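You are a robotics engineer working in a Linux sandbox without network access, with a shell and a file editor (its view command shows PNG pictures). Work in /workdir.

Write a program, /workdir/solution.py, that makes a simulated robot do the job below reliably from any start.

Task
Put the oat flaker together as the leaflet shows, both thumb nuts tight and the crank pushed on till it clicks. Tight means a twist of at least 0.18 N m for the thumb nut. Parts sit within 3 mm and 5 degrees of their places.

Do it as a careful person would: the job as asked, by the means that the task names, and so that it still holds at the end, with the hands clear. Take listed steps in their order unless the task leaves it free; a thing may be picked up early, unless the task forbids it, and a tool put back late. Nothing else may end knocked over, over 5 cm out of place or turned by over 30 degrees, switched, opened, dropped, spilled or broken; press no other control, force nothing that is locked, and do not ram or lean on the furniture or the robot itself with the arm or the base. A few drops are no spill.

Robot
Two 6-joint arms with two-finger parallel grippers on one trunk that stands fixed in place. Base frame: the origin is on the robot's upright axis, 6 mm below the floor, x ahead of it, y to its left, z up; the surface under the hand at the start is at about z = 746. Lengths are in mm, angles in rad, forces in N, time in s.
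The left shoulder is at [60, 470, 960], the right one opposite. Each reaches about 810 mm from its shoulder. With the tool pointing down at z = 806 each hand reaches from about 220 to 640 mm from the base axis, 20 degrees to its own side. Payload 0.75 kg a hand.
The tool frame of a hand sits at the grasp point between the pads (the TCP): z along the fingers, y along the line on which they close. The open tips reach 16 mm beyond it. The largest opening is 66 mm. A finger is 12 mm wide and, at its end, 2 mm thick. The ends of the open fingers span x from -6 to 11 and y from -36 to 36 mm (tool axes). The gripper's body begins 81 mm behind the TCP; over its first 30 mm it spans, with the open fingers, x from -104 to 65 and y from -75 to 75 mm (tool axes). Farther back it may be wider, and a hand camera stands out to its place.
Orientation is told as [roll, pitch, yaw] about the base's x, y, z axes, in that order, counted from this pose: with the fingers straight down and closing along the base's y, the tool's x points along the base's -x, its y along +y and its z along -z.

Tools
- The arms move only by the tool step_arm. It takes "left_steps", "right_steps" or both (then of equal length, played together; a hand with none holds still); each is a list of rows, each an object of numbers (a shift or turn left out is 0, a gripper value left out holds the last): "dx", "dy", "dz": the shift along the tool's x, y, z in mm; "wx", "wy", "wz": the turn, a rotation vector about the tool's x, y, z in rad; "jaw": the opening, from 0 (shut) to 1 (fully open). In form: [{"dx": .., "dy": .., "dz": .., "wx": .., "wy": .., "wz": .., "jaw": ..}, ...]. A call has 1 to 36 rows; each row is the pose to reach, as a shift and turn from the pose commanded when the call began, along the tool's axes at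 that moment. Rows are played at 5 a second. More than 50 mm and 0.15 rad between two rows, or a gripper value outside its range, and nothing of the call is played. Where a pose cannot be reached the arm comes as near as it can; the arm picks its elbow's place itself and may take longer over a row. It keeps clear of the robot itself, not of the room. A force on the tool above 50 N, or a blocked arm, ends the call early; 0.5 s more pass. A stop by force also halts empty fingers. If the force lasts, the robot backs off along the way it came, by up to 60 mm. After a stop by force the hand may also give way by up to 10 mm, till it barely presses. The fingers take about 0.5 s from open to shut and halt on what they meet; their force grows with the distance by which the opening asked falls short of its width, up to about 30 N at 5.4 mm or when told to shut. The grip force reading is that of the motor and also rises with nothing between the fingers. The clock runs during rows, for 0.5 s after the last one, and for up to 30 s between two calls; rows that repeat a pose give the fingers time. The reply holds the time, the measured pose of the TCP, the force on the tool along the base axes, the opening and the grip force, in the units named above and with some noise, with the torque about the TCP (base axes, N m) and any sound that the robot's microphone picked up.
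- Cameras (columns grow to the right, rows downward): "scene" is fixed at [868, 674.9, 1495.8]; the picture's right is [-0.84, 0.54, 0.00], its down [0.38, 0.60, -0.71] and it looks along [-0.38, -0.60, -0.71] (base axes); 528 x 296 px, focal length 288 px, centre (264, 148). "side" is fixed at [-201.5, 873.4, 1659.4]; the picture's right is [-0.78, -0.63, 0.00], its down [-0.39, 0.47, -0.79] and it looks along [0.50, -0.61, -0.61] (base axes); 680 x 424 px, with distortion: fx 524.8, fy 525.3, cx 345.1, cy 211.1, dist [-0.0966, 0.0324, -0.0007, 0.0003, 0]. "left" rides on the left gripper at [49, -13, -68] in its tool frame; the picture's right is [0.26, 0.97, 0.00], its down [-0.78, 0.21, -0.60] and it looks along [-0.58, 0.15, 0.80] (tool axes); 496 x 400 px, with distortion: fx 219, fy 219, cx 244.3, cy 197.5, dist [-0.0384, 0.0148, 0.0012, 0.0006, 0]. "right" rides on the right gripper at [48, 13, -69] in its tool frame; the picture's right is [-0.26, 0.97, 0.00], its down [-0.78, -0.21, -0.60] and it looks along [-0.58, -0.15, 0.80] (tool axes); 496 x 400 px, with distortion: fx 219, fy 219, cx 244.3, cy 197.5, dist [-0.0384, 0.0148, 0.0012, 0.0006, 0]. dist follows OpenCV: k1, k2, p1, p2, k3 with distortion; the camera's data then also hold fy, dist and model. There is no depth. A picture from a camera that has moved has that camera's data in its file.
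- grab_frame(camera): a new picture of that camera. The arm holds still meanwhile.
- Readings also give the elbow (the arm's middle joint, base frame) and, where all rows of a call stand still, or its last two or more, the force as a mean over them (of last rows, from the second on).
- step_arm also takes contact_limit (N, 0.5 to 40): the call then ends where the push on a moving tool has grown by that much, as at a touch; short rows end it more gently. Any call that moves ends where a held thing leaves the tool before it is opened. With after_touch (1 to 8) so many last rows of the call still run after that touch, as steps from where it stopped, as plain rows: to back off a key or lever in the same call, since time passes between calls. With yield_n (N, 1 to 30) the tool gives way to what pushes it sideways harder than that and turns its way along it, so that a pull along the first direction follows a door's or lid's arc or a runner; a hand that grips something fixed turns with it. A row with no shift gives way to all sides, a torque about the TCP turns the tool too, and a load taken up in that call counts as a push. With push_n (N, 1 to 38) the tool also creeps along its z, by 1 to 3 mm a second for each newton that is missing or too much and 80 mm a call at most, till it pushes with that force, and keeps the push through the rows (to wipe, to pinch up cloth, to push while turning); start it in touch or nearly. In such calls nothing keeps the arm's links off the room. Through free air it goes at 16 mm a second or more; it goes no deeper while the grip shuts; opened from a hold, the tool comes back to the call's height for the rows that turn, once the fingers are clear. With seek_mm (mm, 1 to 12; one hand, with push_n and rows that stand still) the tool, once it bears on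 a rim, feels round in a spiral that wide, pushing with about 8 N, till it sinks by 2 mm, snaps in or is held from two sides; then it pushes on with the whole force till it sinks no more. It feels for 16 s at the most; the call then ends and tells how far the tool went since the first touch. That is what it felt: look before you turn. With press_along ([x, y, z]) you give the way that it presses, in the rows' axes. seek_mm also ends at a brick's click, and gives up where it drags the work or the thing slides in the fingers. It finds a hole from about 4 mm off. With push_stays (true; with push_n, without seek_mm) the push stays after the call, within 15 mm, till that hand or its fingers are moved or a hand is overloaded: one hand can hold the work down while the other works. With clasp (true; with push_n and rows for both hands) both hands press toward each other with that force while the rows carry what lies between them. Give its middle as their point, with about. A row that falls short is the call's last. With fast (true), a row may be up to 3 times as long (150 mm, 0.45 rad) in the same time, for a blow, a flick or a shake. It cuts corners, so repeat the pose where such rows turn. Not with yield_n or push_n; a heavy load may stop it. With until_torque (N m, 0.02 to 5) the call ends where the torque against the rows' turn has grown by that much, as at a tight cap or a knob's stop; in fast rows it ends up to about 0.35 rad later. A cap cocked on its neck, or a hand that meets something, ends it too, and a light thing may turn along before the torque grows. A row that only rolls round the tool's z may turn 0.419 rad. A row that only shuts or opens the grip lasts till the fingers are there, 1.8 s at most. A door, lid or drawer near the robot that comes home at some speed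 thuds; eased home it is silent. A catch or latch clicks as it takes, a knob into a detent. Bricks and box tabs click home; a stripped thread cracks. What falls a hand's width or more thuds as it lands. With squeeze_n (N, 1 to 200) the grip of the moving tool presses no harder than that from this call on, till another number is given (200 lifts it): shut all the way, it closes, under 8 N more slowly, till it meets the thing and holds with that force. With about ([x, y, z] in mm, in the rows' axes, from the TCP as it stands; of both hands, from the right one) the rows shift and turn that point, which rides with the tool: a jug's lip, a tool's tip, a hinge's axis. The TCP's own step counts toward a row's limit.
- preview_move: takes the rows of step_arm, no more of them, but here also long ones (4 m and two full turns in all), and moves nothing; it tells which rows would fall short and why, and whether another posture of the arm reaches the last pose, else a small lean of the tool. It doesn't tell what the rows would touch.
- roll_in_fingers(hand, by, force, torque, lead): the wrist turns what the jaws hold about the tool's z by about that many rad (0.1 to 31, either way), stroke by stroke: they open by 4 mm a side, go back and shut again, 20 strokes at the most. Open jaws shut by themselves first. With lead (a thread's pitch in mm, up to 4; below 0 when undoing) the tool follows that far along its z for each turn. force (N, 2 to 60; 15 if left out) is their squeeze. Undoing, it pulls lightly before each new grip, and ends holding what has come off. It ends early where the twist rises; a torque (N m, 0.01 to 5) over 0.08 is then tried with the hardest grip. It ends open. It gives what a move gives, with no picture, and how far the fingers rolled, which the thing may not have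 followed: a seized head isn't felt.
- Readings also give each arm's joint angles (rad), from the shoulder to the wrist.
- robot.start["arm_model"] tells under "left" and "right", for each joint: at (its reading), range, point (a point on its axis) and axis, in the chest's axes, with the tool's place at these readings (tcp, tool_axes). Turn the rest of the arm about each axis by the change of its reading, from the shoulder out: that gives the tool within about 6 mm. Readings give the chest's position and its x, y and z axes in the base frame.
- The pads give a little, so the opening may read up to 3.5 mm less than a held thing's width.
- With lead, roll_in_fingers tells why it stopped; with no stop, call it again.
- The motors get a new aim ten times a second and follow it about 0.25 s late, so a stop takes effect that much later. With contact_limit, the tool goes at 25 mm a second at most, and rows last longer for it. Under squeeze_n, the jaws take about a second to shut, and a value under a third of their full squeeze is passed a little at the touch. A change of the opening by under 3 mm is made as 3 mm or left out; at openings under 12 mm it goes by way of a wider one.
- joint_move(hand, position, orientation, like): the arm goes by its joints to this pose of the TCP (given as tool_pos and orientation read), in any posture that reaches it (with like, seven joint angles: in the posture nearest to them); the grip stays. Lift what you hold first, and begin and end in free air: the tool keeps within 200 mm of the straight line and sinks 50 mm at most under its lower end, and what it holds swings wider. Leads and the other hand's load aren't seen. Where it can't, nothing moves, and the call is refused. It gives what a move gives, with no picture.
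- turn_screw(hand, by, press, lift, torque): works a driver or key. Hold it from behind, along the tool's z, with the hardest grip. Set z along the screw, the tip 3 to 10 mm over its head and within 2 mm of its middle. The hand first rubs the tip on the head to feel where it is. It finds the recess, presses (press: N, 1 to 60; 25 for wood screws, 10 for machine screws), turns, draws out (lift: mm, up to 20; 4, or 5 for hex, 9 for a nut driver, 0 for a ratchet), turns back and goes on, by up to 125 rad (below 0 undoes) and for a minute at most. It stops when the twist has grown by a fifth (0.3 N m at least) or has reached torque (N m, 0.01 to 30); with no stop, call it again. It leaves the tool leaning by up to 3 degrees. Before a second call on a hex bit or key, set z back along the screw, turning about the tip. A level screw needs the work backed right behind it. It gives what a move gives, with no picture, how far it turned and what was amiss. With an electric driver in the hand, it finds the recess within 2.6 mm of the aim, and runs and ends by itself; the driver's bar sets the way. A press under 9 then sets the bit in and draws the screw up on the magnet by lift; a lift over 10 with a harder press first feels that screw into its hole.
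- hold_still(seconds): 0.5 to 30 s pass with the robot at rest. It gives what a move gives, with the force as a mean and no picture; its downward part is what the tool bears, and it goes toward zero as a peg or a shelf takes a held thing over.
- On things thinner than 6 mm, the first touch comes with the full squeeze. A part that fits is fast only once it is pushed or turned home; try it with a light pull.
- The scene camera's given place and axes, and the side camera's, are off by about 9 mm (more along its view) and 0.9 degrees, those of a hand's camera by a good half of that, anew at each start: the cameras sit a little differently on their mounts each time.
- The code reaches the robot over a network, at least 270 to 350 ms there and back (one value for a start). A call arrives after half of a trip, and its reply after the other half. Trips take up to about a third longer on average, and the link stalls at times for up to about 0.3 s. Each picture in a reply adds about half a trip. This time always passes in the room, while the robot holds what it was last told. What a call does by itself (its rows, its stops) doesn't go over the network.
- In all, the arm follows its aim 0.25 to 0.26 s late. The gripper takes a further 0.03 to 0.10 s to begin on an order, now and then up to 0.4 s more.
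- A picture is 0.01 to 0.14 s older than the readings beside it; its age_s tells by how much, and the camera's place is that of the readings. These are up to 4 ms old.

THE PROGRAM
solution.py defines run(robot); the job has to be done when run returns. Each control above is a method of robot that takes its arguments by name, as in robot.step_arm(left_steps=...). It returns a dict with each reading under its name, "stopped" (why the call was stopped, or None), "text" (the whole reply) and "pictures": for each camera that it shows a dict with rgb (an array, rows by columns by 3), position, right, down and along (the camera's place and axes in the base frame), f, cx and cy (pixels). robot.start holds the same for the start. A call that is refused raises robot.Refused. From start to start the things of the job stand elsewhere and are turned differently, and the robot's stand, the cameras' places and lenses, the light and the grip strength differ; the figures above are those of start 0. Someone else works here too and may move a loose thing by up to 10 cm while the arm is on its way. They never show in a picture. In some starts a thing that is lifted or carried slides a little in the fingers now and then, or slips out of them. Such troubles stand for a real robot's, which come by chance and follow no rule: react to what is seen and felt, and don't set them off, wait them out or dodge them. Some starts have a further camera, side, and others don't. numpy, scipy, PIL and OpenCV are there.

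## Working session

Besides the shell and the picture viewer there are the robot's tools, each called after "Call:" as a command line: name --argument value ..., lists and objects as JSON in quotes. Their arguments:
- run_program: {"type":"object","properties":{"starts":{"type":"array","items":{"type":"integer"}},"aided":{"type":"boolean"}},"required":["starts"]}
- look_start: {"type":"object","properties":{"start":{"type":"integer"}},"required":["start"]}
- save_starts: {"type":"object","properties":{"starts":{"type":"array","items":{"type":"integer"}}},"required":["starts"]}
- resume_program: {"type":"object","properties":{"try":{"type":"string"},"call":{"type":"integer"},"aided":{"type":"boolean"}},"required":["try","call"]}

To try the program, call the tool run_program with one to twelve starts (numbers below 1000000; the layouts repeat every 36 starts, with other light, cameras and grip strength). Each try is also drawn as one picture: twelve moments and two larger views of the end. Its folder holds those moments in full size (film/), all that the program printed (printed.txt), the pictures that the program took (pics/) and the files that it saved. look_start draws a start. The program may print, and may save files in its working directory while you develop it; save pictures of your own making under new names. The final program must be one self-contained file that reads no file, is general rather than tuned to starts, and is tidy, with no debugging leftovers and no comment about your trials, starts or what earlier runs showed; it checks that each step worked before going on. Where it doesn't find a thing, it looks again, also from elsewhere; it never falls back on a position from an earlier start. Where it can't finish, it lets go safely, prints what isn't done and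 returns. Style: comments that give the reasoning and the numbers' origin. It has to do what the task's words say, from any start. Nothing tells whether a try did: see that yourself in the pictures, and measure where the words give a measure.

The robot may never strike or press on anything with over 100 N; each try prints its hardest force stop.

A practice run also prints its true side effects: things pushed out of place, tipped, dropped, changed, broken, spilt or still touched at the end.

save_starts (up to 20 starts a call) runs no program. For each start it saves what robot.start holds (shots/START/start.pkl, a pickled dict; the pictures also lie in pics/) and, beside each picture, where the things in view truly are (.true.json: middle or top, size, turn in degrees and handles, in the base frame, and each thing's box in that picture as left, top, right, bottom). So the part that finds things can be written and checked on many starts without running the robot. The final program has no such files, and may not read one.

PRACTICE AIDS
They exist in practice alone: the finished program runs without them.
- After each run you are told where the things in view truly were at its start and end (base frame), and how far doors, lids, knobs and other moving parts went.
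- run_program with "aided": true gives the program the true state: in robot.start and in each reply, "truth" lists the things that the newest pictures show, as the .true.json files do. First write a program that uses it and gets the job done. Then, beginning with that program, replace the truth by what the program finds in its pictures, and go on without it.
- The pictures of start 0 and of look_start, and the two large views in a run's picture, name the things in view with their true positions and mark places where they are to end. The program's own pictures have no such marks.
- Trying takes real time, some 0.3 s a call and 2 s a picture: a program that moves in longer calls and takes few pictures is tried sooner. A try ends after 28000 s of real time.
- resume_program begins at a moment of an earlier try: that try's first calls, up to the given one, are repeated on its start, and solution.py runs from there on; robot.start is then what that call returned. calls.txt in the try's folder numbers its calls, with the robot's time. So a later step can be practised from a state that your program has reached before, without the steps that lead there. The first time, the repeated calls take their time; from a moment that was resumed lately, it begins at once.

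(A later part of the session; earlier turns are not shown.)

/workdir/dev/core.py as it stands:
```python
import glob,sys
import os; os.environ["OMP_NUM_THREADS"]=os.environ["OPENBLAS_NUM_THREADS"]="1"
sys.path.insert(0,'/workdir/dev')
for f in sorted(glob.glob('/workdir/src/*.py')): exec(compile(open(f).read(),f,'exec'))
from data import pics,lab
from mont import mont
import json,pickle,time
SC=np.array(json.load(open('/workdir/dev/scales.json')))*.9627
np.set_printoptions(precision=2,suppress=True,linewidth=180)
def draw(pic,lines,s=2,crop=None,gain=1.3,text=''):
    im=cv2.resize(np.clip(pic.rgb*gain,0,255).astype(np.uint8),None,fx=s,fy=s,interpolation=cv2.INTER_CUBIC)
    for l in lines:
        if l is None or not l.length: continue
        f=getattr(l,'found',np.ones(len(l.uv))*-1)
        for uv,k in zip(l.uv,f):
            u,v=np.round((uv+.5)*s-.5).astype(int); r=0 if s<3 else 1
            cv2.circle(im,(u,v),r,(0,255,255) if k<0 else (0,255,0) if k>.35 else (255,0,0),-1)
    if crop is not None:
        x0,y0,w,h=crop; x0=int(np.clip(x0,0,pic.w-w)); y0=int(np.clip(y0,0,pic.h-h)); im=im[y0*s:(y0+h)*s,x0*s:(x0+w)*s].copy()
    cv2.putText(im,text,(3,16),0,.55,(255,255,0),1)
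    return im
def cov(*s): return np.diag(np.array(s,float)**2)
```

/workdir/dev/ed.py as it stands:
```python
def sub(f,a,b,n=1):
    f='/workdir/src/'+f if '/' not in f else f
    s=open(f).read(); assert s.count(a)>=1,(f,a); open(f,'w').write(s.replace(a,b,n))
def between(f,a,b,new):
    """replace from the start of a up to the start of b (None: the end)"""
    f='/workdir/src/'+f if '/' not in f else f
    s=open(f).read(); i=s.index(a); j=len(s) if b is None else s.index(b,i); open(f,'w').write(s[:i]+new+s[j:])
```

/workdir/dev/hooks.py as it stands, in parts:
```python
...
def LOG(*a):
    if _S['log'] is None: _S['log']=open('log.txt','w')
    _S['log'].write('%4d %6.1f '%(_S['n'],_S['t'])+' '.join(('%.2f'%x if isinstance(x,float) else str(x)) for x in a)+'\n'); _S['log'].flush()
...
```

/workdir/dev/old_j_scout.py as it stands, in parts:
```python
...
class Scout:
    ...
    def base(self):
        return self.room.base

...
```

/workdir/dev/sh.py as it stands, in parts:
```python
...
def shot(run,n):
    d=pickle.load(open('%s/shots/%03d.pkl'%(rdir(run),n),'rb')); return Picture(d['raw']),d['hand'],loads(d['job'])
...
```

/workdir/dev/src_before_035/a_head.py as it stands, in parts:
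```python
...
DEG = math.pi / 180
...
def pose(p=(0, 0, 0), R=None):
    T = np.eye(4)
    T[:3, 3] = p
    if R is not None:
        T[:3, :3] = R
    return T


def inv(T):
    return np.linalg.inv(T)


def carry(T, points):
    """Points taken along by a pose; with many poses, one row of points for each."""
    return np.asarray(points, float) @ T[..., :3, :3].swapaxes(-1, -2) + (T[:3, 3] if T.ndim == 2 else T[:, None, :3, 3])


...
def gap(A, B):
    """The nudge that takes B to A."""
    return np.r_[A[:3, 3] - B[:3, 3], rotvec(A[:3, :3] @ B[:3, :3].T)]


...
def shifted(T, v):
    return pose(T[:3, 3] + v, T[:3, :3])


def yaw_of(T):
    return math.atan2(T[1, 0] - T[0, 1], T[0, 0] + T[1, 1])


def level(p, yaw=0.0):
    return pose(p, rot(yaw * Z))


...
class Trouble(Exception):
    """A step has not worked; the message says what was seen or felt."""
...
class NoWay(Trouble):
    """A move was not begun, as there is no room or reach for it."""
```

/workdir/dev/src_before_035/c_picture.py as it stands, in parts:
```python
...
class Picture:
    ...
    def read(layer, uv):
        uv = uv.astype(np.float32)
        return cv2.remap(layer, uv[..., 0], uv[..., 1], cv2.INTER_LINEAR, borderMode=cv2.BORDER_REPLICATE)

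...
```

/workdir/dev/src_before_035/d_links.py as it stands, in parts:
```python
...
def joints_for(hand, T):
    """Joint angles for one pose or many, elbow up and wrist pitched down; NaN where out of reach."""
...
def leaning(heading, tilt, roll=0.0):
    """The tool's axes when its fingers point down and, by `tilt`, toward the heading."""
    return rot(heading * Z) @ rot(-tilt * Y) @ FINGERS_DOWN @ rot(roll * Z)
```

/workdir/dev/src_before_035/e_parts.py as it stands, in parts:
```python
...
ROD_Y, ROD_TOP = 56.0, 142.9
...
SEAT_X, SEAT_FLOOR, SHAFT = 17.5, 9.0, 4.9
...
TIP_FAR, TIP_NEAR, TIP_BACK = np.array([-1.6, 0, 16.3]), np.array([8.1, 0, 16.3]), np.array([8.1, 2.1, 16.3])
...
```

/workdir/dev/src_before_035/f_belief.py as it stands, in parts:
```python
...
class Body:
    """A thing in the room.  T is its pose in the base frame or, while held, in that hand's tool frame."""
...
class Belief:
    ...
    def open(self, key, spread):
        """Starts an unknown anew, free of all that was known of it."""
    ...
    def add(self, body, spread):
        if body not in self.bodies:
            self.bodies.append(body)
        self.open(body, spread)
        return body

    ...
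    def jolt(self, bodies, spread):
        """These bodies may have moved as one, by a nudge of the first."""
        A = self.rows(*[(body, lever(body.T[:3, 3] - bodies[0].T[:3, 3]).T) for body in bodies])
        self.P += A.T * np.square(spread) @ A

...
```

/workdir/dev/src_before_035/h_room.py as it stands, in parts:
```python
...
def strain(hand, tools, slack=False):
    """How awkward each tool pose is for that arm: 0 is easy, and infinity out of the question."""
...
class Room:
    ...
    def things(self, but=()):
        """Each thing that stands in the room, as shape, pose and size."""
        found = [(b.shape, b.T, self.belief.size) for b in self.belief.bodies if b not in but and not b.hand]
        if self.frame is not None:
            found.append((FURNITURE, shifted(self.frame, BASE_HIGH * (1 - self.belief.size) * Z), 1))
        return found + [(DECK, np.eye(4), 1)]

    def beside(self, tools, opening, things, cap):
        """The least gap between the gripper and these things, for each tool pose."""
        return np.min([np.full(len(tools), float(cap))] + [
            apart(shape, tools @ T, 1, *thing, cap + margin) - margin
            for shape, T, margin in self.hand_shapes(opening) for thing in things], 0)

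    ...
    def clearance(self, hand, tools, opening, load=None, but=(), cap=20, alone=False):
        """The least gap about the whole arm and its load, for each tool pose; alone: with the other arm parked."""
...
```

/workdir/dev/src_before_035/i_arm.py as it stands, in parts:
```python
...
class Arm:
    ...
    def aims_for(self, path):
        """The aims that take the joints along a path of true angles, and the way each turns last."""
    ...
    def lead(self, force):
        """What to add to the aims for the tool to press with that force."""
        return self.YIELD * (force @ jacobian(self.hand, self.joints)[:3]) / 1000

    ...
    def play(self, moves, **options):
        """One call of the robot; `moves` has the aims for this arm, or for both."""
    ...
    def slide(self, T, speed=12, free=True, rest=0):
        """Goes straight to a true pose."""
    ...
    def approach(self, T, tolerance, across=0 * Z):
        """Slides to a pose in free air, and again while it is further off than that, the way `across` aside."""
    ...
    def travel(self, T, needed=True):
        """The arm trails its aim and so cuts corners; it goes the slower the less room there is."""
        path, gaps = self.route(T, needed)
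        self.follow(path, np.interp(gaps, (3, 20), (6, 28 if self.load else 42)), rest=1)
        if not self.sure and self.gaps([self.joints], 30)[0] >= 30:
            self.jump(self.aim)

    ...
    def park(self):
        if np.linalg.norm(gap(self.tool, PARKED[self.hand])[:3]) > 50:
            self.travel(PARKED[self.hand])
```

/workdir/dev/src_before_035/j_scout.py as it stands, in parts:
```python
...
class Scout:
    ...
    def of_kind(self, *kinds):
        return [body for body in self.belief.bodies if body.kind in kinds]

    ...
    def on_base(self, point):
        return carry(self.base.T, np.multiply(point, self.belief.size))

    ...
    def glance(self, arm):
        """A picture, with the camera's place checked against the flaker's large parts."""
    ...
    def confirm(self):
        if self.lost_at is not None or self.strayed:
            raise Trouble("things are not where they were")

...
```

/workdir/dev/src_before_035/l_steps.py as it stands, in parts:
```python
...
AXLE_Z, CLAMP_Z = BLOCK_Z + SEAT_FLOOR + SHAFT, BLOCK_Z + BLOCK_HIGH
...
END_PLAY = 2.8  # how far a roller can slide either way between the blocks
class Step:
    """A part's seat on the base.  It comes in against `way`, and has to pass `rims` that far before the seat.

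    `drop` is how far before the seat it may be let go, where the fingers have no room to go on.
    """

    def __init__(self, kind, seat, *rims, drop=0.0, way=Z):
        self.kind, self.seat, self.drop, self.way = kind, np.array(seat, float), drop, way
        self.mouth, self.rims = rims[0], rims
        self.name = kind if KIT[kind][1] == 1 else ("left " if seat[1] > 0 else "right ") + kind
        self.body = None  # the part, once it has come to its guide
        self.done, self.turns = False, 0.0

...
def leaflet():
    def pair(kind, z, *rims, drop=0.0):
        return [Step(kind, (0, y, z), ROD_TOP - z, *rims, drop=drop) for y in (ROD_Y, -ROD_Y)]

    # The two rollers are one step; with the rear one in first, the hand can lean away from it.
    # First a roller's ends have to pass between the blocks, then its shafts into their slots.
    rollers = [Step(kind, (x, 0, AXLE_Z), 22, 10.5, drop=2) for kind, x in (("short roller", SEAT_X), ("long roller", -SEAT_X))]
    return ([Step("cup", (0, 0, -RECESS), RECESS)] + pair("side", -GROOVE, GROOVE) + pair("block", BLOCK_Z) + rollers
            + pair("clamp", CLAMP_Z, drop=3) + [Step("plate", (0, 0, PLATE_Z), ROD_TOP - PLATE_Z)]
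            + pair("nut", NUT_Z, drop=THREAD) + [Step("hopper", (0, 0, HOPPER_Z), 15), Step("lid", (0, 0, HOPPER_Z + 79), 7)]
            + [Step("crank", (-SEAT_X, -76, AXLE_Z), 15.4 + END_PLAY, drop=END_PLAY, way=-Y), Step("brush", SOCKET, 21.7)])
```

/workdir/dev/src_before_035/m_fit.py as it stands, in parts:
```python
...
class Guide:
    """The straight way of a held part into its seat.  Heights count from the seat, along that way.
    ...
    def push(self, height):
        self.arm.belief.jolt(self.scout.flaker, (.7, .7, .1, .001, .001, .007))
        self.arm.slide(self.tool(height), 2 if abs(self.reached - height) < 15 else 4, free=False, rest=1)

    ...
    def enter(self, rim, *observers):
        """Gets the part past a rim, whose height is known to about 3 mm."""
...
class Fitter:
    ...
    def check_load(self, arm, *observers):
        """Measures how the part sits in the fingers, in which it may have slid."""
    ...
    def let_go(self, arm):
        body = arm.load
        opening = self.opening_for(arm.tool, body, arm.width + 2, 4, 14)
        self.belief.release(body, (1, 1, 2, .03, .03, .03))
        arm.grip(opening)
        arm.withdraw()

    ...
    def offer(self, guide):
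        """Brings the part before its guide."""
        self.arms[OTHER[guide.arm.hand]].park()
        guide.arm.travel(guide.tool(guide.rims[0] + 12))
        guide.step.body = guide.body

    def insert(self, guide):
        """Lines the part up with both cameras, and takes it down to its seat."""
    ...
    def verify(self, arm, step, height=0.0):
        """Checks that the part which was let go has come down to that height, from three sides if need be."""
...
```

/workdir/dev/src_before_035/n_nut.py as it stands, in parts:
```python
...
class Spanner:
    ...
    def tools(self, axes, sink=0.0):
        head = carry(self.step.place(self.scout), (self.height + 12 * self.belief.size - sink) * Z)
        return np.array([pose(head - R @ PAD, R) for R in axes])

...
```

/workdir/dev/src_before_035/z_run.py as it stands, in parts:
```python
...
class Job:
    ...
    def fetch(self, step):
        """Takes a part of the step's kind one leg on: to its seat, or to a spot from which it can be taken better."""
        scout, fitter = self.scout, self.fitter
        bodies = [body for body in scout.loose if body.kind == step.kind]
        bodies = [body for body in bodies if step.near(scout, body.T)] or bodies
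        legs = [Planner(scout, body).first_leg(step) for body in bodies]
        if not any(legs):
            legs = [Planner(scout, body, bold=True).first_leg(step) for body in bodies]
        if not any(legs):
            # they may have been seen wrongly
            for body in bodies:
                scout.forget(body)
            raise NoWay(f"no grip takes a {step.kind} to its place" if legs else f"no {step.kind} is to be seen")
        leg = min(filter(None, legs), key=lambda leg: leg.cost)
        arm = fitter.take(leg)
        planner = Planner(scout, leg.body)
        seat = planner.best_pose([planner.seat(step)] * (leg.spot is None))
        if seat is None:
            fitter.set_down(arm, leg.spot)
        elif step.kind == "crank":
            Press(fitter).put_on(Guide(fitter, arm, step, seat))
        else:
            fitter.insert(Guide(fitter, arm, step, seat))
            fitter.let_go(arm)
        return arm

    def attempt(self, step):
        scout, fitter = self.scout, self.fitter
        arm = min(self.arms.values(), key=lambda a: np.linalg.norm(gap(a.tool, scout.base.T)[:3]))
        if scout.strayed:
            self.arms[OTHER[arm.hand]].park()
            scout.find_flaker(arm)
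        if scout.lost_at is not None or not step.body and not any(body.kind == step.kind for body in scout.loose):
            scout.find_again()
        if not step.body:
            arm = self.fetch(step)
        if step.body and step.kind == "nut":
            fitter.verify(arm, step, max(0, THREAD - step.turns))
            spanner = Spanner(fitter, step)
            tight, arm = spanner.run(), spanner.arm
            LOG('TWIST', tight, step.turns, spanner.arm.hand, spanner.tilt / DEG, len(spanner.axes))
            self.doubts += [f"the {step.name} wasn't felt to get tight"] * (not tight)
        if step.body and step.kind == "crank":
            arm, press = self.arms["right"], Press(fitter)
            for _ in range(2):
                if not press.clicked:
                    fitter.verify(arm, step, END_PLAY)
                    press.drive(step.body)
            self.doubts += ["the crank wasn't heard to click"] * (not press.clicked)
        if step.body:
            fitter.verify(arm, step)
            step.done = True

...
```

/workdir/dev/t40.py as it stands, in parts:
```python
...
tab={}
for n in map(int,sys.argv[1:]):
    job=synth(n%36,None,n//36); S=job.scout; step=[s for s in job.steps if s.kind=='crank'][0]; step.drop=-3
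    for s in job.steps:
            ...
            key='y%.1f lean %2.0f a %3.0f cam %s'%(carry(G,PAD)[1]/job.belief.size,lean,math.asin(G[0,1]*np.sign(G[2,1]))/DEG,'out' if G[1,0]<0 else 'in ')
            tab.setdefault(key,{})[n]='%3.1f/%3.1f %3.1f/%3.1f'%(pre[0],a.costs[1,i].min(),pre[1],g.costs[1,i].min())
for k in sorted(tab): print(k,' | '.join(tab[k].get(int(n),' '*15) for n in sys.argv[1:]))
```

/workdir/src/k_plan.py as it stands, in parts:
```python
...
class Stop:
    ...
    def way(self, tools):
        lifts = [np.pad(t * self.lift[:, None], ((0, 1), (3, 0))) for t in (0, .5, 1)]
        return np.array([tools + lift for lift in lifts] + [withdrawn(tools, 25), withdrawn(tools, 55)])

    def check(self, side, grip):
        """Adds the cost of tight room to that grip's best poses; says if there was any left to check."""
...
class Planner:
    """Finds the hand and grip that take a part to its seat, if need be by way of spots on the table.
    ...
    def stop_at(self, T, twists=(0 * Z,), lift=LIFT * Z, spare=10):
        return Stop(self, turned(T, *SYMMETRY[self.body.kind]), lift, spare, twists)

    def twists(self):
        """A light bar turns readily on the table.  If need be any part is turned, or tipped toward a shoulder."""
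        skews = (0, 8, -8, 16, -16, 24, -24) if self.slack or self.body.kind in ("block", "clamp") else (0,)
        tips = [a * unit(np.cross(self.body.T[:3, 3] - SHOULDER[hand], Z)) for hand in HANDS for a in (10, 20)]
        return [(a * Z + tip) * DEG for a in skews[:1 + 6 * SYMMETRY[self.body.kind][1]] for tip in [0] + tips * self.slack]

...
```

```bash
cd /workdir/dev && sed -i "/^PINCHES\['crank'\]/d; s/step.drop=-3$/step.drop=-3.5/" t40.py && python - <<'E'
s=open('t40.py').read()
s=s.replace("            tab.setdefault(key,{})[n]=","            tl=(body.T@G)[None]; near=min((round(float(job.room.beside(tl,P.widths[i]+10,[th],30)[0]),1),nm[:6]) for nm,th in zip([b.kind for b in job.belief.bodies if b is not body]+['furn','deck'],job.room.things([body])))\n            tab.setdefault(key,{})[n]='%4.1f %-6s '%near+")
open('t40.py','w').write(s)
E
timeout 500 python t40.py 0 3 4 9 15
```

```text
y-36.0 lean 23 a   0 cam in  -61.6 furn   1.6/inf inf/inf | -27.4 furn   1.6/inf inf/inf | -2.2 furn   1.7/inf inf/inf | -49.9 furn   1.6/inf inf/inf |  1.0 right  1.7/2.4 inf/inf
y-36.0 lean 23 a   0 cam out -11.3 furn   1.6/inf inf/inf |  2.5 right  1.6/1.7 inf/inf | -0.4 right  1.7/3.2 inf/inf | -1.3 right  1.6/inf inf/inf |  1.4 right  1.7/2.2 inf/inf
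y-36.0 lean 30 a   0 cam in  -72.8 furn   1.7/inf inf/inf | -38.7 furn   1.7/inf inf/inf | -13.4 furn   1.8/inf inf/inf | -61.2 furn   1.7/inf inf/inf |  0.3 right  1.8/inf inf/inf
y-36.0 lean 30 a   0 cam out -37.5 furn   1.7/inf inf/inf | -2.6 furn   1.7/inf inf/inf | -1.3 right  1.8/inf inf/inf | -24.2 furn   1.7/inf inf/inf |  0.8 right  1.8/2.6 inf/inf
y-36.0 lean 38 a   0 cam in  -80.8 furn   1.9/inf inf/inf | -46.8 furn   1.9/inf inf/inf | -21.5 furn   1.9/inf inf/inf | -69.3 furn   1.9/inf inf/inf | -7.4 furn   1.9/inf inf/inf
y-36.0 lean 38 a   0 cam out -61.2 furn   1.9/inf inf/inf | -26.4 furn   1.9/inf inf/inf | -2.3 right  1.9/inf inf/inf | -48.1 furn   1.9/inf inf/inf |  0.2 right  1.9/inf inf/inf
y-36.0 lean 45 a   0 cam in  -86.4 furn   2.0/inf inf/inf | -51.8 furn   2.0/inf inf/inf | -26.7 furn   2.0/inf inf/inf | -74.1 furn   2.0/inf inf/inf | -12.3 furn   2.0/inf inf/inf
y-36.0 lean 45 a   0 cam out -81.9 furn   2.0/inf inf/inf | -47.3 furn   2.0/inf inf/inf | -22.2 furn   2.1/inf inf/inf | -69.1 furn   2.0/inf inf/inf | -7.8 furn   2.1/inf inf/inf
y-36.0 lean 52 a   0 cam in  -103.3 furn   2.2/inf inf/inf | -68.8 furn   2.2/inf inf/inf | -43.7 furn   2.2/inf inf/inf | -90.6 furn   2.2/inf inf/inf | -29.3 furn   2.2/inf inf/inf
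y-36.0 lean 52 a   0 cam out -99.4 furn   2.2/inf inf/inf | -64.9 furn   2.2/inf inf/inf | -39.8 furn   2.5/inf inf/inf | -86.7 furn   2.2/inf inf/inf | -25.4 furn   2.4/inf inf/inf
y-36.0 lean 60 a   0 cam in  -116.5 furn   2.4/inf inf/inf | -82.1 furn   2.3/inf inf/inf | -56.9 furn   2.3/inf inf/inf | -104.0 furn   2.3/inf inf/inf | -42.6 furn   2.4/inf inf/inf
y-36.0 lean 60 a   0 cam out -113.3 furn   2.4/inf inf/inf | -78.9 furn   2.3/inf inf/inf | -53.8 furn   2.9/inf inf/inf | -100.8 furn   2.3/inf inf/inf | -39.4 furn   2.9/inf inf/inf
y-36.0 lean 68 a   0 cam in  -125.9 furn   2.5/inf inf/inf | -91.5 furn   2.5/inf inf/inf | -66.3 furn   2.5/inf inf/inf | -113.4 furn   2.5/inf inf/inf | -61.4 furn   2.5/inf inf/inf
y-36.0 lean 68 a   0 cam out -123.4 furn   2.5/inf inf/inf | -89.1 furn   2.6/inf inf/inf | -63.9 furn   3.4/inf inf/inf | -111.0 furn   2.5/inf inf/inf | -49.6 furn   3.4/inf inf/inf
y-5.5 lean 23 a   0 cam out  3.7 right  0.1/0.1 0.2/inf |  2.5 right  0.2/0.2 0.1/inf |  3.9 right  0.2/inf 0.1/inf |  2.8 right  0.1/0.2 0.1/inf |  3.5 right  0.2/0.2 0.1/inf
y-6.0 lean 23 a -12 cam in  -20.9 furn   0.2/inf 0.2/1.8 |  0.3 right  0.3/inf 0.1/2.6 | -14.0 deck   0.5/inf 0.1/0.9 | -22.4 furn   0.2/inf 0.1/1.5 |  1.2 right  0.7/inf 0.1/inf
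y-6.0 lean 23 a -12 cam out  1.4 right  0.2/0.7 0.2/inf |  0.2 right  0.9/2.1 0.1/inf | -12.7 deck   inf/inf 0.1/inf |  0.5 right  0.2/1.2 0.1/inf |  1.2 right  inf/inf 0.1/inf
y-6.0 lean 30 a -12 cam out  1.1 right  0.3/inf 0.3/1.7 | -0.1 right  inf/inf 0.2/1.3 | -14.1 deck   inf/inf 0.2/1.1 |  0.2 right  0.5/inf 0.2/1.1 |  0.9 right  inf/inf 0.2/1.4
y-6.0 lean 37 a -12 cam out -18.4 furn   0.5/inf 0.4/0.9 | -0.2 right  inf/inf 0.4/0.4 | -17.2 deck   inf/inf 0.4/0.4 | -20.9 furn   0.9/inf 0.4/0.4 |  0.7 right  inf/inf 0.4/0.4
y-7.5 lean 23 a -12 cam in  -22.4 furn   0.2/inf 0.2/0.9 |  0.3 right  0.3/inf 0.1/1.7 | -14.3 deck   0.5/inf 0.1/0.6 | -23.9 furn   0.2/inf 0.1/1.0 |                
y-7.5 lean 23 a -12 cam out  1.4 right  0.2/0.7 0.2/inf |  0.2 right  0.9/2.1 0.1/inf | -12.7 deck   inf/inf 0.1/1.7 |  0.5 right  0.2/1.2 0.1/inf |  1.2 right  inf/inf 0.1/inf
y-7.5 lean 30 a -12 cam out  1.1 right  0.3/inf 0.3/1.0 | -0.1 right  inf/inf 0.2/0.6 | -14.4 deck   inf/inf 0.2/0.4 |  0.2 right  0.5/inf 0.2/0.5 |  0.9 right  inf/inf 0.2/0.7
```

```bash
cd /workdir && cat > src/o_crank.py <<'E'
# ---------------------------------------------------------------- the crank

class Press:
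    """Pushes the crank on till it clicks; before that it would fall off if it were let go.

    That takes more than the loose base stands, so the shut left fingers hold against the shaft's other end.
    """

    LEAD = 3.0  # N, by which the left hand pushes harder: the roller slides at 2 and the base at about 12

    def __init__(self, guide):
        self.guide, self.scout, self.stands = guide, guide.scout, {}
        self.left, self.right = (guide.fitter.arms[hand] for hand in ("left", "right"))

    @property
    def axis(self):
        return self.scout.base.T[:3, 1]

    @property
    def clicked(self):
        return any(sound in self.right.heard for sound in ("snap", "click"))

    def brace(self):
        """Sets the upper edge of the left fingertips against the shaft, which barely stands out of its block."""
        arm, scout, yaw = self.left, self.scout, yaw_of(self.scout.base.T)

        def tool(R, back):
            return pose(scout.on_base((-SEAT_X, ROD_Y + 9, AXLE_Z + 1.5)) + back * self.axis - R @ TIP_NEAR, R)

        axes = np.array([leaning(yaw - turn * DEG, tilt * DEG)
                         for turn in (105, 90, 75, 60, 45) for tilt in (45, 55, 65, 75, 85)])
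        near, far = (np.array([tool(R, back) for R in axes]) for back in (5, 25))
        costs = np.maximum(strain(arm.hand, near), strain(arm.hand, far)) + 2 * axes[:, :, 2] @ self.axis
        costs[arm.room.clearance(arm.hand, near, 0, but=scout.of_kind("long roller"), cap=3) < 1.5] = np.inf
        if costs.min() == np.inf:
            raise NoWay("the left hand can't reach the end of the long roller")
        R, arm.opening = axes[costs.argmin()], 0.0
        arm.travel(tool(R, 25))
        scout.glance(arm)
        scout.confirm()
        arm.approach(tool(R, 9), 1.5, across=self.axis)
        arm.slide(tool(R, -2), 2, free=False, rest=1)
        self.stands[arm] = pose(arm.tool[:3, 3] - self.axis, R)
        self.squeeze([1, 1])
        LOG('BRACE', arm.hand, gap(arm.tool, tool(R, 0))[:3], R[:, 2], costs.min())

    def squeeze(self, forces):
        """Presses along the shaft with one force for each row."""
        moves = {}
        for arm, T in self.stands.items():
            rest = arm.aims_for([joints_for(arm.hand, T)])[0][0]
            moves[arm] = [rest + arm.lead(self.axis * (force if arm is self.right else -force - self.LEAD)) for force in forces]
        list(moves)[-1].play(moves, fast=True)

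    def pulse(self, force):
        """Pushes briefly, as an arm that stays far behind its aim for 0.6 s counts as blocked."""
        self.stands[self.right] = pose(self.right.tool[:3, 3] + 1.5 * self.axis, self.guide.tool(0)[:3, :3])
        with contextlib.suppress(Stopped):
            self.squeeze([5, force, force, 4, 1])
        LOG('PRESS', force, self.clicked, self.guide.place, self.right.width, self.right.room.beside(self.right.tool[None], self.right.width, self.right.room.things(self.scout.of_kind("long roller")), 9))

    def run(self):
        guide, left = self.guide, self.left
        guide.fitter.offer(guide)
        self.brace()
        self.right.heard = ""
        guide.enter(guide.rims[0])
        guide.push(END_PLAY + 1)
        for force in range(8, 39, 3):
            if not self.clicked:
                self.pulse(force)
        left.slide(shifted(left.tool, 25 * self.axis), 6, free=False)
        left.park()
        self.scout.belief.jolt(self.scout.flaker, (2, 2, .1, .001, .001, .02))
        guide.fitter.check_load(self.right)
        if not self.clicked:
            guide.push(END_PLAY + 12)  # a light pull, in case the click wasn't heard
            LOG('PULL', guide.reached)
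            if guide.reached > END_PLAY + 2:
                raise Trouble("the crank doesn't click")
        # the roller is left in the middle of its play
        side = np.sign(guide.reached)
        for beyond in np.arange(0, 12, 1.5):
            if side * guide.reached > .6:
                guide.push(-side * beyond)
        LOG('SEAT', 'crank', 'height %.1f' % guide.reached)


E
python - <<'E'
import sys; sys.path.insert(0,'dev')
from ed import *
between('src/z_run.py','''        elif step.kind == "crank":
            Press(fitter)''','''        return arm

    def attempt''','''            return arm
        guide = Guide(fitter, arm, step, seat)
        if step.kind == "crank":
            Press(guide).run()
        else:
            fitter.insert(guide)
        fitter.let_go(arm)
''')
between('src/z_run.py','''        if step.body and step.kind == "crank":''','''        if step.body:
            fitter.verify(arm, step)
            step.done''','')
sub('src/l_steps.py','15.4 + END_PLAY, drop=END_PLAY, way=-Y)','15.4 + END_PLAY, drop=-END_PLAY - .7, way=-Y)')
sub('src/l_steps.py','''    `drop` is how far before the seat it may be let go, where the fingers have no room to go on.
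''','''    `drop` is how far before the seat the hand's way may end, where the fingers have no room to go on.
''')
E
sed -n '/    def fetch/,/    def recover/p' src/z_run.py; awk '$1>=183 && $1<=200' runs/035_start1/log.txt | cut -c1-150 | head -70
```

```text
    def fetch(self, step):
        """Takes a part of the step's kind one leg on: to its seat, or to a spot from which it can be taken better."""
        scout, fitter = self.scout, self.fitter
        bodies = [body for body in scout.loose if body.kind == step.kind]
        bodies = [body for body in bodies if step.near(scout, body.T)] or bodies
        legs = [Planner(scout, body).first_leg(step) for body in bodies]
        if not any(legs):
            legs = [Planner(scout, body, bold=True).first_leg(step) for body in bodies]
        if not any(legs):
            # they may have been seen wrongly
            for body in bodies:
                scout.forget(body)
            raise NoWay(f"no grip takes a {step.kind} to its place" if legs else f"no {step.kind} is to be seen")
        leg = min(filter(None, legs), key=lambda leg: leg.cost)
        arm = fitter.take(leg)
        planner = Planner(scout, leg.body)
        seat = planner.best_pose([planner.seat(step)] * (leg.spot is None))
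        if seat is None:
            fitter.set_down(arm, leg.spot)
            return arm
        guide = Guide(fitter, arm, step, seat)
        if step.kind == "crank":
            Press(guide).run()
        else:
            fitter.insert(guide)
        fitter.let_go(arm)
        return arm

    def attempt(self, step):
        scout, fitter = self.scout, self.fitter
        arm = min(self.arms.values(), key=lambda a: np.linalg.norm(gap(a.tool, scout.base.T)[:3]))
        if scout.strayed:
            self.arms[OTHER[arm.hand]].park()
            scout.find_flaker(arm)
        if scout.lost_at is not None or not step.body and not any(body.kind == step.kind for body in scout.loose):
            scout.find_again()
        if not step.body:
            arm = self.fetch(step)
        if step.body and step.kind == "nut":
            fitter.verify(arm, step, max(0, THREAD - step.turns))
            spanner = Spanner(fitter, step)
            tight, arm = spanner.run(), spanner.arm
            LOG('TWIST', tight, step.turns, spanner.arm.hand, spanner.tilt / DEG, len(spanner.axes))
            self.doubts += [f"the {step.name} wasn't felt to get tight"] * (not tight)
        if step.body:
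            fitter.verify(arm, step)
            step.done = True

    def recover(self, step):
 183  449.3   move left v4 to [501.8  79.  870.9] err [ 0.2 -0.9  0.7] [-0.2  0.2 -0.3] w 16.9 F [-2.9, 2.8, 2.7]
 184  451.8   move left v4 to [502.   79.8 852.9] err [ 0.4 -0.1  1.1] [-0.1  0.3  0.1] w 16.9 F [-1.1, 3.2, 2.4]
 184  451.8 SEAT left block height 1.1
 185  453.3   grip left 32.9 -> 33.0
 186  456.6   move left v6 to [493.5  79.5 907.2] err [ 0.8  1.5 -0.1] [0.1 0.3 0.4] w 33.0 F [0.6, -1.2, -5.2]
 187  456.6 PIC 52 left
 187  456.6   TRUTH bearing block [510.0, 72.0, 842.0] yaw 99.00 tilt 0 [833.0, 852.0]
 187  456.6   TRUTH bearing block [639.0, 354.0, 743.0] yaw -170.00 tilt 0 [733.0, 752.0]
 187  456.6   match base share 0.64 len 792 seen 0.37 sur 0.9 [0.03 0.36 0.31] [-0.18 -0.03 -0.08]
 187  456.6   match side share 0.44 len 312 seen 0.48 sur 2.0 [-0.05 -0.51 -0.29] [-0.    0.06  0.35]
 187  456.6   match side share 0.64 len 377 seen 0.47 sur 1.3 [-0.24 -0.17 -0.22] [ 0.08  0.01 -0.03]
 187  456.6   match block share 0.56 len 482 seen 0.81 sur 1.8 [-1.17  2.23  1.46] [ 1.57  2.19 -0.76]
 187  456.6 VERIFY left block True up 1.6 aside 2.2 angle 2.9
 187  456.6 CHECKPOINT attempt right block cpu 64
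 187  456.6 TAKE block left cost 3.6 tilt 15 w 17.4 spot [376.  53. 732.]
 189  469.2   move left v42 to [628.8 380.8 807.8] err [-0.9  2.   1.5] [-0.  -0.4  0.1] w 30.0 F [0.9, -1.0, 2.1]
 190  469.2 PIC 53 left
 190  469.2   TRUTH bearing block [510.0, 72.0, 842.0] yaw 99.00 tilt 0 [833.0, 852.0]
 190  469.2   TRUTH bearing block [656.0, 274.0, 743.0] yaw -171.00 tilt 0 [733.0, 752.0]
 190  469.2   match block share 0.15 len 582 seen 1.00 sur 3.8 [-8.78 -2.44  1.24] [-0.05 -0.15 -1.74]
 190  469.2   match block share 0.15 len 595 seen 1.00 sur 1.3 [-9.32 -0.5   0.29] [-0.09 -0.11 -1.69]
 190  469.2   match block share 0.20 len 577 seen 1.00 sur 4.4 [-12.22  -3.08   1.52] [-1.84 10.81 -1.88]
 190  469.2 FORGET block
 190  469.2 TROUBLE things are not where they were
 190  469.2 CHECKPOINT attempt right block cpu 65
 191  475.5   move left v42 to [584.8 374.8 953.5] err [0.3 1.2 1.6] [-0.1 -0.3  0.2] w 66.0 F [12.4, -1.6, -0.1]
 192  475.5 PIC 54 left
 192  475.5   TRUTH bearing block [510.0, 72.0, 842.0] yaw 99.00 tilt 0 [833.0, 852.0]
 192  475.5   TRUTH bearing block [656.0, 274.0, 743.0] yaw -171.00 tilt 0 [733.0, 752.0]
 193  479.3   move left v42 to [599.3 330.2 950.3] err [-0.6  0.4 -1.6] [ 0.   0.2 -0.1] w 66.0 F [-8.3, 3.8, -0.8]
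 194  479.3 PIC 55 left
 194  479.3   TRUTH bearing block [510.0, 72.0, 842.0] yaw 99.00 tilt 0 [833.0, 852.0]
 194  479.3   TRUTH bearing block [656.0, 274.0, 743.0] yaw -171.00 tilt 0 [733.0, 752.0]
 194  479.3   sighting block 0.82 w1.7 p1.00 [657. 287. 731.]
 194  479.3   sighting block 0.45 w2.0 p1.00 [654. 301. 732.]
 194  479.3   sighting block 0.40 w2.0 p1.00 [646. 313. 732.]
 194  479.3   sighting block 0.72 w1.6 p1.00 [665. 289. 742.]
 194  479.3   sighting block 0.77 w1.7 p1.00 [652. 287. 731.]
 194  479.3   sighting block 0.77 w1.7 p1.00 [651. 287. 731.]
 194  479.3   sighting block 0.68 w1.6 p1.00 [642. 285. 740.]
 194  479.3   sighting block 0.53 w1.6 p1.00 [661. 288. 740.]
 194  479.3   sighting block 0.76 w1.6 p1.00 [651. 287. 750.]
 194  479.3 TWINS block 0 [96, 28, -4, 74] [0.3 0.3 0.3 0.3]
 194  479.3 FORGET block
 194  479.3 TROUBLE no grip takes a block to its place
 194  479.3 CHECKPOINT attempt right block cpu 81
 195  498.8   move left v42 to [604.3 295.2 953.1] err [0.6 0.4 1.2] [-0.2 -0.1  0.3] w 66.0 F [11.6, -3.4, -0.9]
 196  498.8 PIC 56 left
 196  498.8   TRUTH bearing block [510.0, 72.0, 842.0] yaw 99.00 tilt 0 [833.0, 852.0]
 196  498.8   TRUTH bearing block [656.0, 274.0, 743.0] yaw -171.00 tilt 0 [733.0, 752.0]
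 197  502.8   move left v42 to [579.5 211.7 931.5] err [ 0.3 -1.2 -0.4] [ 0.2  0.1 -0.2] w 66.0 F [-13.8, 10.1, -1.7]
 198  502.8 PIC 57 left
 198  502.8   TRUTH bearing block [510.0, 72.0, 842.0] yaw 99.00 tilt 0 [833.0, 852.0]
 198  502.8   TRUTH bearing block [656.0, 274.0, 743.0] yaw -171.00 tilt 0 [733.0, 752.0]
 198  502.8   match nut share 0.73 len 160 seen 0.79 sur 2.1 [ 1.9   0.98 -0.1 ] [-0.38  0.21 -0.  ]
 198  502.8   sighting block 0.69 w2.0 p0.96 [656. 288. 731.]
 198  502.8   sighting block 0.73 w2.0 p0.97 [651. 287. 750.]
 198  502.8   sighting block 0.68 w2.0 p0.97 [663. 289. 739.]
 198  502.8   sighting block 0.73 w2.0 p0.98 [651. 287. 751.]
 198  502.8   sighting block 0.71 w2.0 p0.98 [651. 287. 751.]
 198  502.8   sighting block 0.56 w2.0 p0.97 [660. 289. 741.]
 198  502.8   sighting block 0.67 w2.0 p0.96 [642. 285. 741.]
 198  502.8   sighting block 0.73 w2.0 p0.94 [651. 287. 732.]
 198  502.8 TWINS block 3 [48, 0, 27, 73] [0.3 0.3 0.3 0.3]
 198  502.8 FORGET block
 198  502.8 TROUBLE no grip takes a block to its place
 198  502.8 CHECKPOINT attempt right block cpu 98
 199  523.3   move left v42 to [604.2 295.7 951.1] err [ 1.5  1.2 -0.8] [-0.  -0.1  0.4] w 66.0 F [15.8, -5.6, 0.3]
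 200  523.3 PIC 58 left
 200  523.3   TRUTH bearing block [510.0, 72.0, 842.0] yaw 99.00 tilt 0 [833.0, 852.0]
```

```bash
cd /workdir/dev && cat > t42.py <<'E'
from sh import *
core.LOG=lambda *a:None
pic,hand,job=shot('035_start1',55); S=job.scout
T=level((657,287,731),(-171+90)*DEG); body=job.belief.add(Body('block',T),(1,1,1,.01,.01,.01)); step=job.steps[4]
print(job.belief.size,job.room.table)
for bold in (False,True):
    P=Planner(S,body,bold); st=P.stop_at(body.T,P.twists()); print(np.isfinite(st.costs.min(2)).sum(1),st.costs.min((1,2)))
    g,i=np.unravel_index(st.costs[0].argmin(),st.costs[0].shape); tl=st.way(st.tools[g,[i]]).reshape(-1,4,4)
    print(tl[0]); print([(round(float(job.room.beside(tl,30,[th],30).min()),1),nm[:6]) for nm,th in zip([b.kind for b in job.belief.bodies if b is not body]+['furn','deck'],job.room.things([body]))])
    for sd in (0,1):
        for g in range(len(P.grips)):
            while st.check(sd,g): pass
    print(np.isfinite(st.costs.min(2)).sum(1),st.costs.min((1,2)))
print(carry(inv(job.room.frame),T[:3,3]))
E
python t42.py; python sh.py 035_start1 53,55,57 1 3
```

```text
0.96763646642908 732.452055904893
[135   0] [1.73  inf]
[[  0.25  -0.96   0.15 654.58]
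 [ -0.83  -0.29  -0.48 294.91]
 [  0.5    0.    -0.87 749.57]
 [  0.     0.     0.     1.  ]]
[(30.0, 'base'), (30.0, 'right '), (30.0, 'lid'), (30.0, 'hopper'), (30.0, 'long r'), (30.0, 'short '), (30.0, 'crank'), (8.8, 'left t'), (30.0, 'side'), (30.0, 'side'), (30.0, 'plate'), (30.0, 'cup'), (30.0, 'clamp'), (30.0, 'clamp'), (30.0, 'block'), (30.0, 'nut'), (30.0, 'nut'), (30.0, 'brush'), (-32.4, 'furn'), (30.0, 'deck')]
[0 0] [inf inf]
[184   0] [1.5 inf]
[[  0.1   -0.97   0.2  654.48]
 [ -0.94  -0.16  -0.3  293.35]
 [  0.33  -0.16  -0.93 750.84]
 [  0.     0.     0.     1.  ]]
[(30.0, 'base'), (30.0, 'right '), (30.0, 'lid'), (30.0, 'hopper'), (30.0, 'long r'), (30.0, 'short '), (30.0, 'crank'), (9.7, 'left t'), (30.0, 'side'), (30.0, 'side'), (30.0, 'plate'), (30.0, 'cup'), (30.0, 'clamp'), (30.0, 'clamp'), (30.0, 'block'), (30.0, 'nut'), (30.0, 'nut'), (30.0, 'brush'), (-36.5, 'furn'), (30.0, 'deck')]
[0 0] [inf inf]
[174.68 235.21 -24.64]
```

View /workdir/dev/m.png

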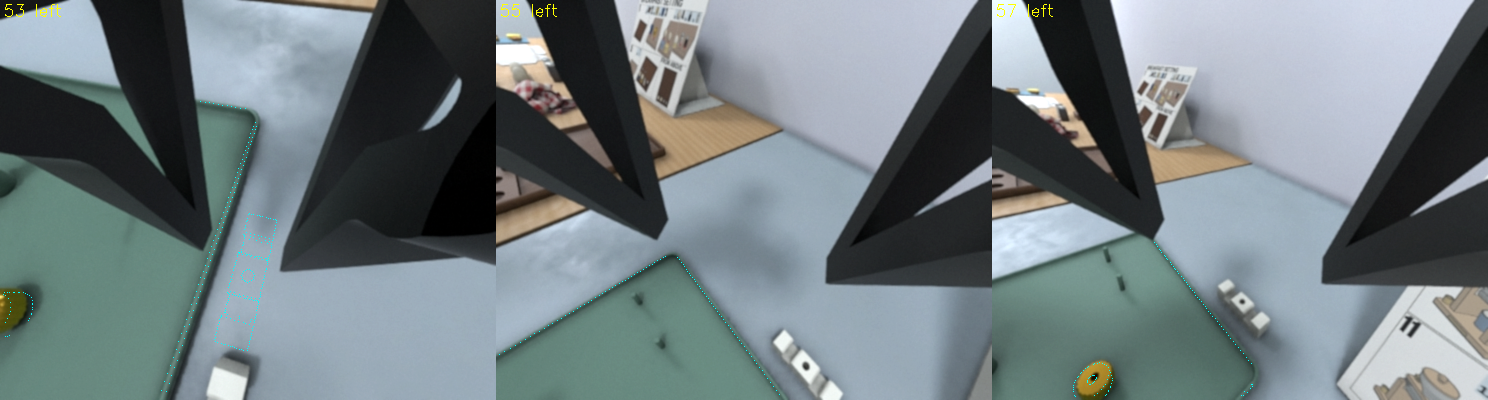

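```bash
cd /workdir && f() { awk -v a=$2 -v b=$3 '$1>=a && $1<=b' runs/035_start$1/log.txt | grep -v "match [^n]\|PIC" | sed -E 's/ +/ /g; s/\[ /[/g' | cut -c1-140; }; f 4 530 544; echo; f 12 494 510; grep -h "ENTRY.*nut\|SEAT.*nut" runs/035_start*/log.txt | sed -E 's/ +/ /g' | awk '/ENTRY/{printf "%s ",$8} /SEAT/{printf "-> %s; ",$7}'
```

```text
 530 1332.1 move left v6 to [490.5 -83.1 928.2] err [2.5 -3.4 2.7] [-0.6 -0.2 -0.3] w 24.5 F [11.4, -14.9, -1.8]
 531 1333.5 move left v6 to [490.4 -83.1 928.5] err [2.4 -3.4 3.1] [-0.6 -0.2 -0.1] w 24.5 F [13.3, -16.0, -1.0]
 532 1333.5 TRUTH thumb nut [497.0, -91.0, 917.0] yaw 61.00 tilt 2 [907.0, 926.0]
 532 1333.5 TRUTH thumb nut [339.0, 269.0, 743.0] yaw -89.00 tilt 0 [734.0, 752.0]
 532 1333.5 match nut* share 0.63 len 287 seen 0.89 sur 0.4 [0.18 -0.07 -0.05] [0.09 -0.18 -0.03]
 532 1333.5 match nut* share 0.63 len 287 seen 0.89 sur 0.5 [0.16 0.27 0.01] [0.03 -0.07 -0. ]
 532 1333.5 match nut* share 0.63 len 295 seen 0.91 sur 0.1 [0.09 -0.04 -0.03] [0.24 -0.31 0.01]
 532 1333.5 match nut* share 0.65 len 292 seen 0.91 sur 1.1 [0.25 -0.02 -0.04] [-0.05 -0.23 -15.42]
 533 1333.5 TRUTH thumb nut [497.0, -91.0, 917.0] yaw 61.00 tilt 2 [907.0, 926.0]
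 533 1333.5 TRUTH thumb nut [339.0, 269.0, 743.0] yaw -89.00 tilt 0 [734.0, 752.0]
 533 1333.5 match nut* share 0.36 len 125 seen 0.77 sur 1.7 [0.84 -0.51 -0.31] [-0.11 -0.02 -0.06]
 533 1333.5 load [9.9 0.24 20.77] doubt [0.3 0.19 0.48 1.51 0.43 1.54]
 534 1336.8 move left v6 to [489.8 -82. 925.4] err [2.2 -3.1 3. ] [-0.4 -0.4 -0.2] w 24.5 F [13.0, -15.6, -2.4]
 535 1338.2 move left v6 to [489.8 -81.9 925. ] err [2.2 -3. 2.6] [-0.4 -0.4 -0.2] w 24.5 F [11.8, -16.3, -2.8]
 536 1339.7 move left v6 to [490. -81.9 925.8] err [2.4 -3. 3.3] [-0.4 -0.2 -0.2] w 24.5 F [8.0, -10.2, -2.8]
 537 1342.7 move left v2 to [491.3 -82.5 923.2] err [3.7 -3.5 9.7] [-0.9 -0.8 0.1] w 24.5 F [1.7, -0.9, -2.3]
 538 1345.2 at [7.5 3.68 13.47]
 539 1347.7 move left v2 to [500.4 -78.6 913.5] err [4.9 -2.3 4. ] [-0.6 -0.8 0.4] w 24.5 F [-4.0, 6.0, 3.7]
 539 1347.7 ENTRY left nut 0 depth -4.8/-0.4/4.9 of 9.0
 540 1352.2 move right v42 to [339. -376.5 1069.3] err [-1. -0.5 -0.7] [0.1 0.2 0.1] w 66.0 F [7.4, 1.4, 3.4]
 541 1354.3 move left v2 to [497.3 -77. 913.8] err [1.8 -0.8 2.3] [0.1 0.2 0.2] w 24.5 F [13.8, -16.5, -2.5]
 541 1354.3 SEAT left nut height 8.4
 542 1355.9 grip left 40.5 -> 40.5
 543 1359.3 move left v6 to [491.5 -55.5 964.8] err [6.9 4.4 0.7] [0.6 0.1 0.2] w 40.5 F [10.2, -13.8, -0.7]
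 544 1359.3 TRUTH thumb nut [513.0, -87.0, 896.0] yaw 75.00 tilt 42 [878.0, 913.0]
 544 1359.3 TRUTH thumb nut [339.0, 269.0, 743.0] yaw -89.00 tilt 0 [734.0, 752.0]
 544 1359.3 match nut share 0.11 len 280 seen 0.99 sur 1.8 [-1.67 3.2 1.71] [-0.85 0.66 -0.02]
 544 1359.3 VERIFY left nut False up 0.0 aside 0.0 angle 0.0
 544 1359.3 match nut share 0.24 len 255 seen 1.00 sur 2.7 [4.6 2.32 1.78] [-1.39 1.48 -0.05]
 544 1359.3 VERIFY left nut False up 2.3 aside 9.9 angle 0.2

 494 1332.3 move left v28 to [497. 13.7 926.3] err [-4.1 -1.5 -9.9] [0.6 0.9 -0.5] w 23.6 F [0.9, -0.5, 4.0]
 495 1336.9 move right v42 to [483. -67.1 951.4] err [1.8 -0.1 -1.8] [-0.2 -0.1 -0. ] w 65.9 F [-7.0, -5.8, 0.9]
 496 1338.5 move left v6 to [502.4 18.1 928.7] err [1.3 2.9 -2.4] [0.2 -0.2 0.3] w 23.6 F [10.9, -10.0, -1.1]
 497 1340.0 move left v6 to [501.2 16.5 925.3] err [0.1 1.3 -5.9] [0.4 0.6 0.2] w 23.6 F [-11.9, 10.5, -0.5]
 498 1341.7 move left v6 to [502.8 15.2 933.6] err [1.7 -0. 2.5] [-0.3 -0.3 0.2] w 23.6 F [9.5, -8.2, -1.9]
 499 1341.7 TRUTH thumb nut [483.0, 110.0, 903.0] yaw -1.00 tilt 0 [895.0, 912.0]
 499 1341.7 TRUTH thumb nut [503.0, 4.0, 927.0] yaw -28.00 tilt 1 [918.0, 936.0]
 499 1341.7 match nut* share 0.85 len 212 seen 0.89 sur 2.4 [-0.61 0.16 -2.24] [0.88 0.11 0.12]
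 500 1341.7 TRUTH thumb nut [483.0, 110.0, 903.0] yaw -1.00 tilt 0 [895.0, 912.0]
 500 1341.7 TRUTH thumb nut [503.0, 4.0, 927.0] yaw -28.00 tilt 1 [918.0, 936.0]
 500 1341.7 match nut* share 0.30 len 110 seen 0.67 sur 3.1 [0.86 -0.76 2.13] [-2.05 -1.46 -0.24]
 500 1341.7 load [-2.85 0.14 22.05] doubt [0.59 0.35 0.55 1.45 2.03 2.06]
 501 1344.5 move left v6 to [500.5 14.4 928. ] err [-0.8 -1.2 -2.1] [-0. 0.1 0. ] w 23.6 F [12.8, -12.7, -1.2]
 502 1345.7 move left v6 to [502.7 16.4 930.4] err [1.4 0.7 0.3] [0.1 -0. -0. ] w 23.6 F [6.4, -4.8, -3.7]
 503 1347.0 move left v6 to [502.3 15.7 931. ] err [1. 0.1 0.9] [-0.1 -0.2 -0.1] w 23.6 F [14.1, -10.7, -0.5]
 504 1349.5 move left v2 to [500.6 13.4 921.3] err [-0.6 -2.2 0.2] [-0.2 -0.1 -0.3] w 23.6 F [4.1, -3.4, 6.0]
 505 1351.7 move left v2 to [501.5 13.2 921.1] err [0.3 -2.4 3.6] [-0.4 -0.2 0.1] w 23.6 F [2.7, -2.4, 6.6]
 505 1351.7 ENTRY right nut 0 depth 4.8/4.8/4.9 of 8.6
 506 1356.0 move right v42 to [341.4 -376.3 1069.9] err [1.4 -0.3 -0.1] [-0.1 -0.4 -0.1] w 65.9 F [7.1, 3.0, 2.8]
 507 1357.7 move left v2 to [501.7 13.9 921.5] err [0.5 -1.7 2. ] [-0.3 -0.3 0. ] w 23.6 F [10.7, -10.1, 1.9]
 507 1357.7 SEAT right nut height 8.2
 508 1359.3 TEXT step_arm heard: thud
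 508 1359.3 grip left 39.6 -> 39.4
 509 1362.6 move left v6 to [497.5 29.8 972.5] err [1.3 0.1 -0.6] [0. -0.1 0.2] w 39.4 F [1.2, -1.0, -4.8]
 510 1362.6 TRUTH thumb nut [483.0, 110.0, 903.0] yaw -1.00 tilt 0 [895.0, 912.0]
 510 1362.6 TRUTH thumb nut [706.0, -82.0, 757.0] yaw 58.00 tilt 180 [748.0, 766.0]
 510 1362.6 match nut share 0.11 len 157 seen 0.99 sur 0.8 [1.07 -0.85 1.67] [0.56 -0.07 0. ]
 510 1362.6 VERIFY right nut False up 0.0 aside 0.2 angle 0.0
 510 1362.6 match nut share 0.11 len 155 seen 0.99 sur 0.5 [0.56 0.8 0.11] [0.03 -0.19 0.01]
 510 1362.6 VERIFY right nut False up 2.1 aside 2.1 angle 0.4
2.3/5.8/6.9 -> 5.6; 3.0/3.0/6.8 -> 5.7; 1.6/6.4/8.2 -> 4.5; 4.8/4.8/4.9 -> 8.2; 3.3/3.3/3.2 2.9/5.7/7.4 -> 4.9; 7.3/7.3/7.4 -> 4.9; 6.7/6.7/8.6 -> 4.5; -1.0/5.2/7.0 -> 6.1; 2.8/7.0/7.1 -> 5.8; 5.4/5.4/7.7 -> 5.1; -1.4/4.8/4.9 -> 7.4; 6.1/6.1/6.1 -> 6.2; -4.8/-0.4/4.9 -> 8.4; -8.0/-4.7/4.1 -> 9.7; 6.3/6.3/7.9 -> 5.0; 4.3/4.3/8.0 -> 5.0; 4.8/4.8/7.4 -> 5.6; 3.4/3.4/8.2 -> 4.7; 4.1/4.1/7.5 -> 5.3; 2.3/7.8/7.7 -> 5.1; 
```

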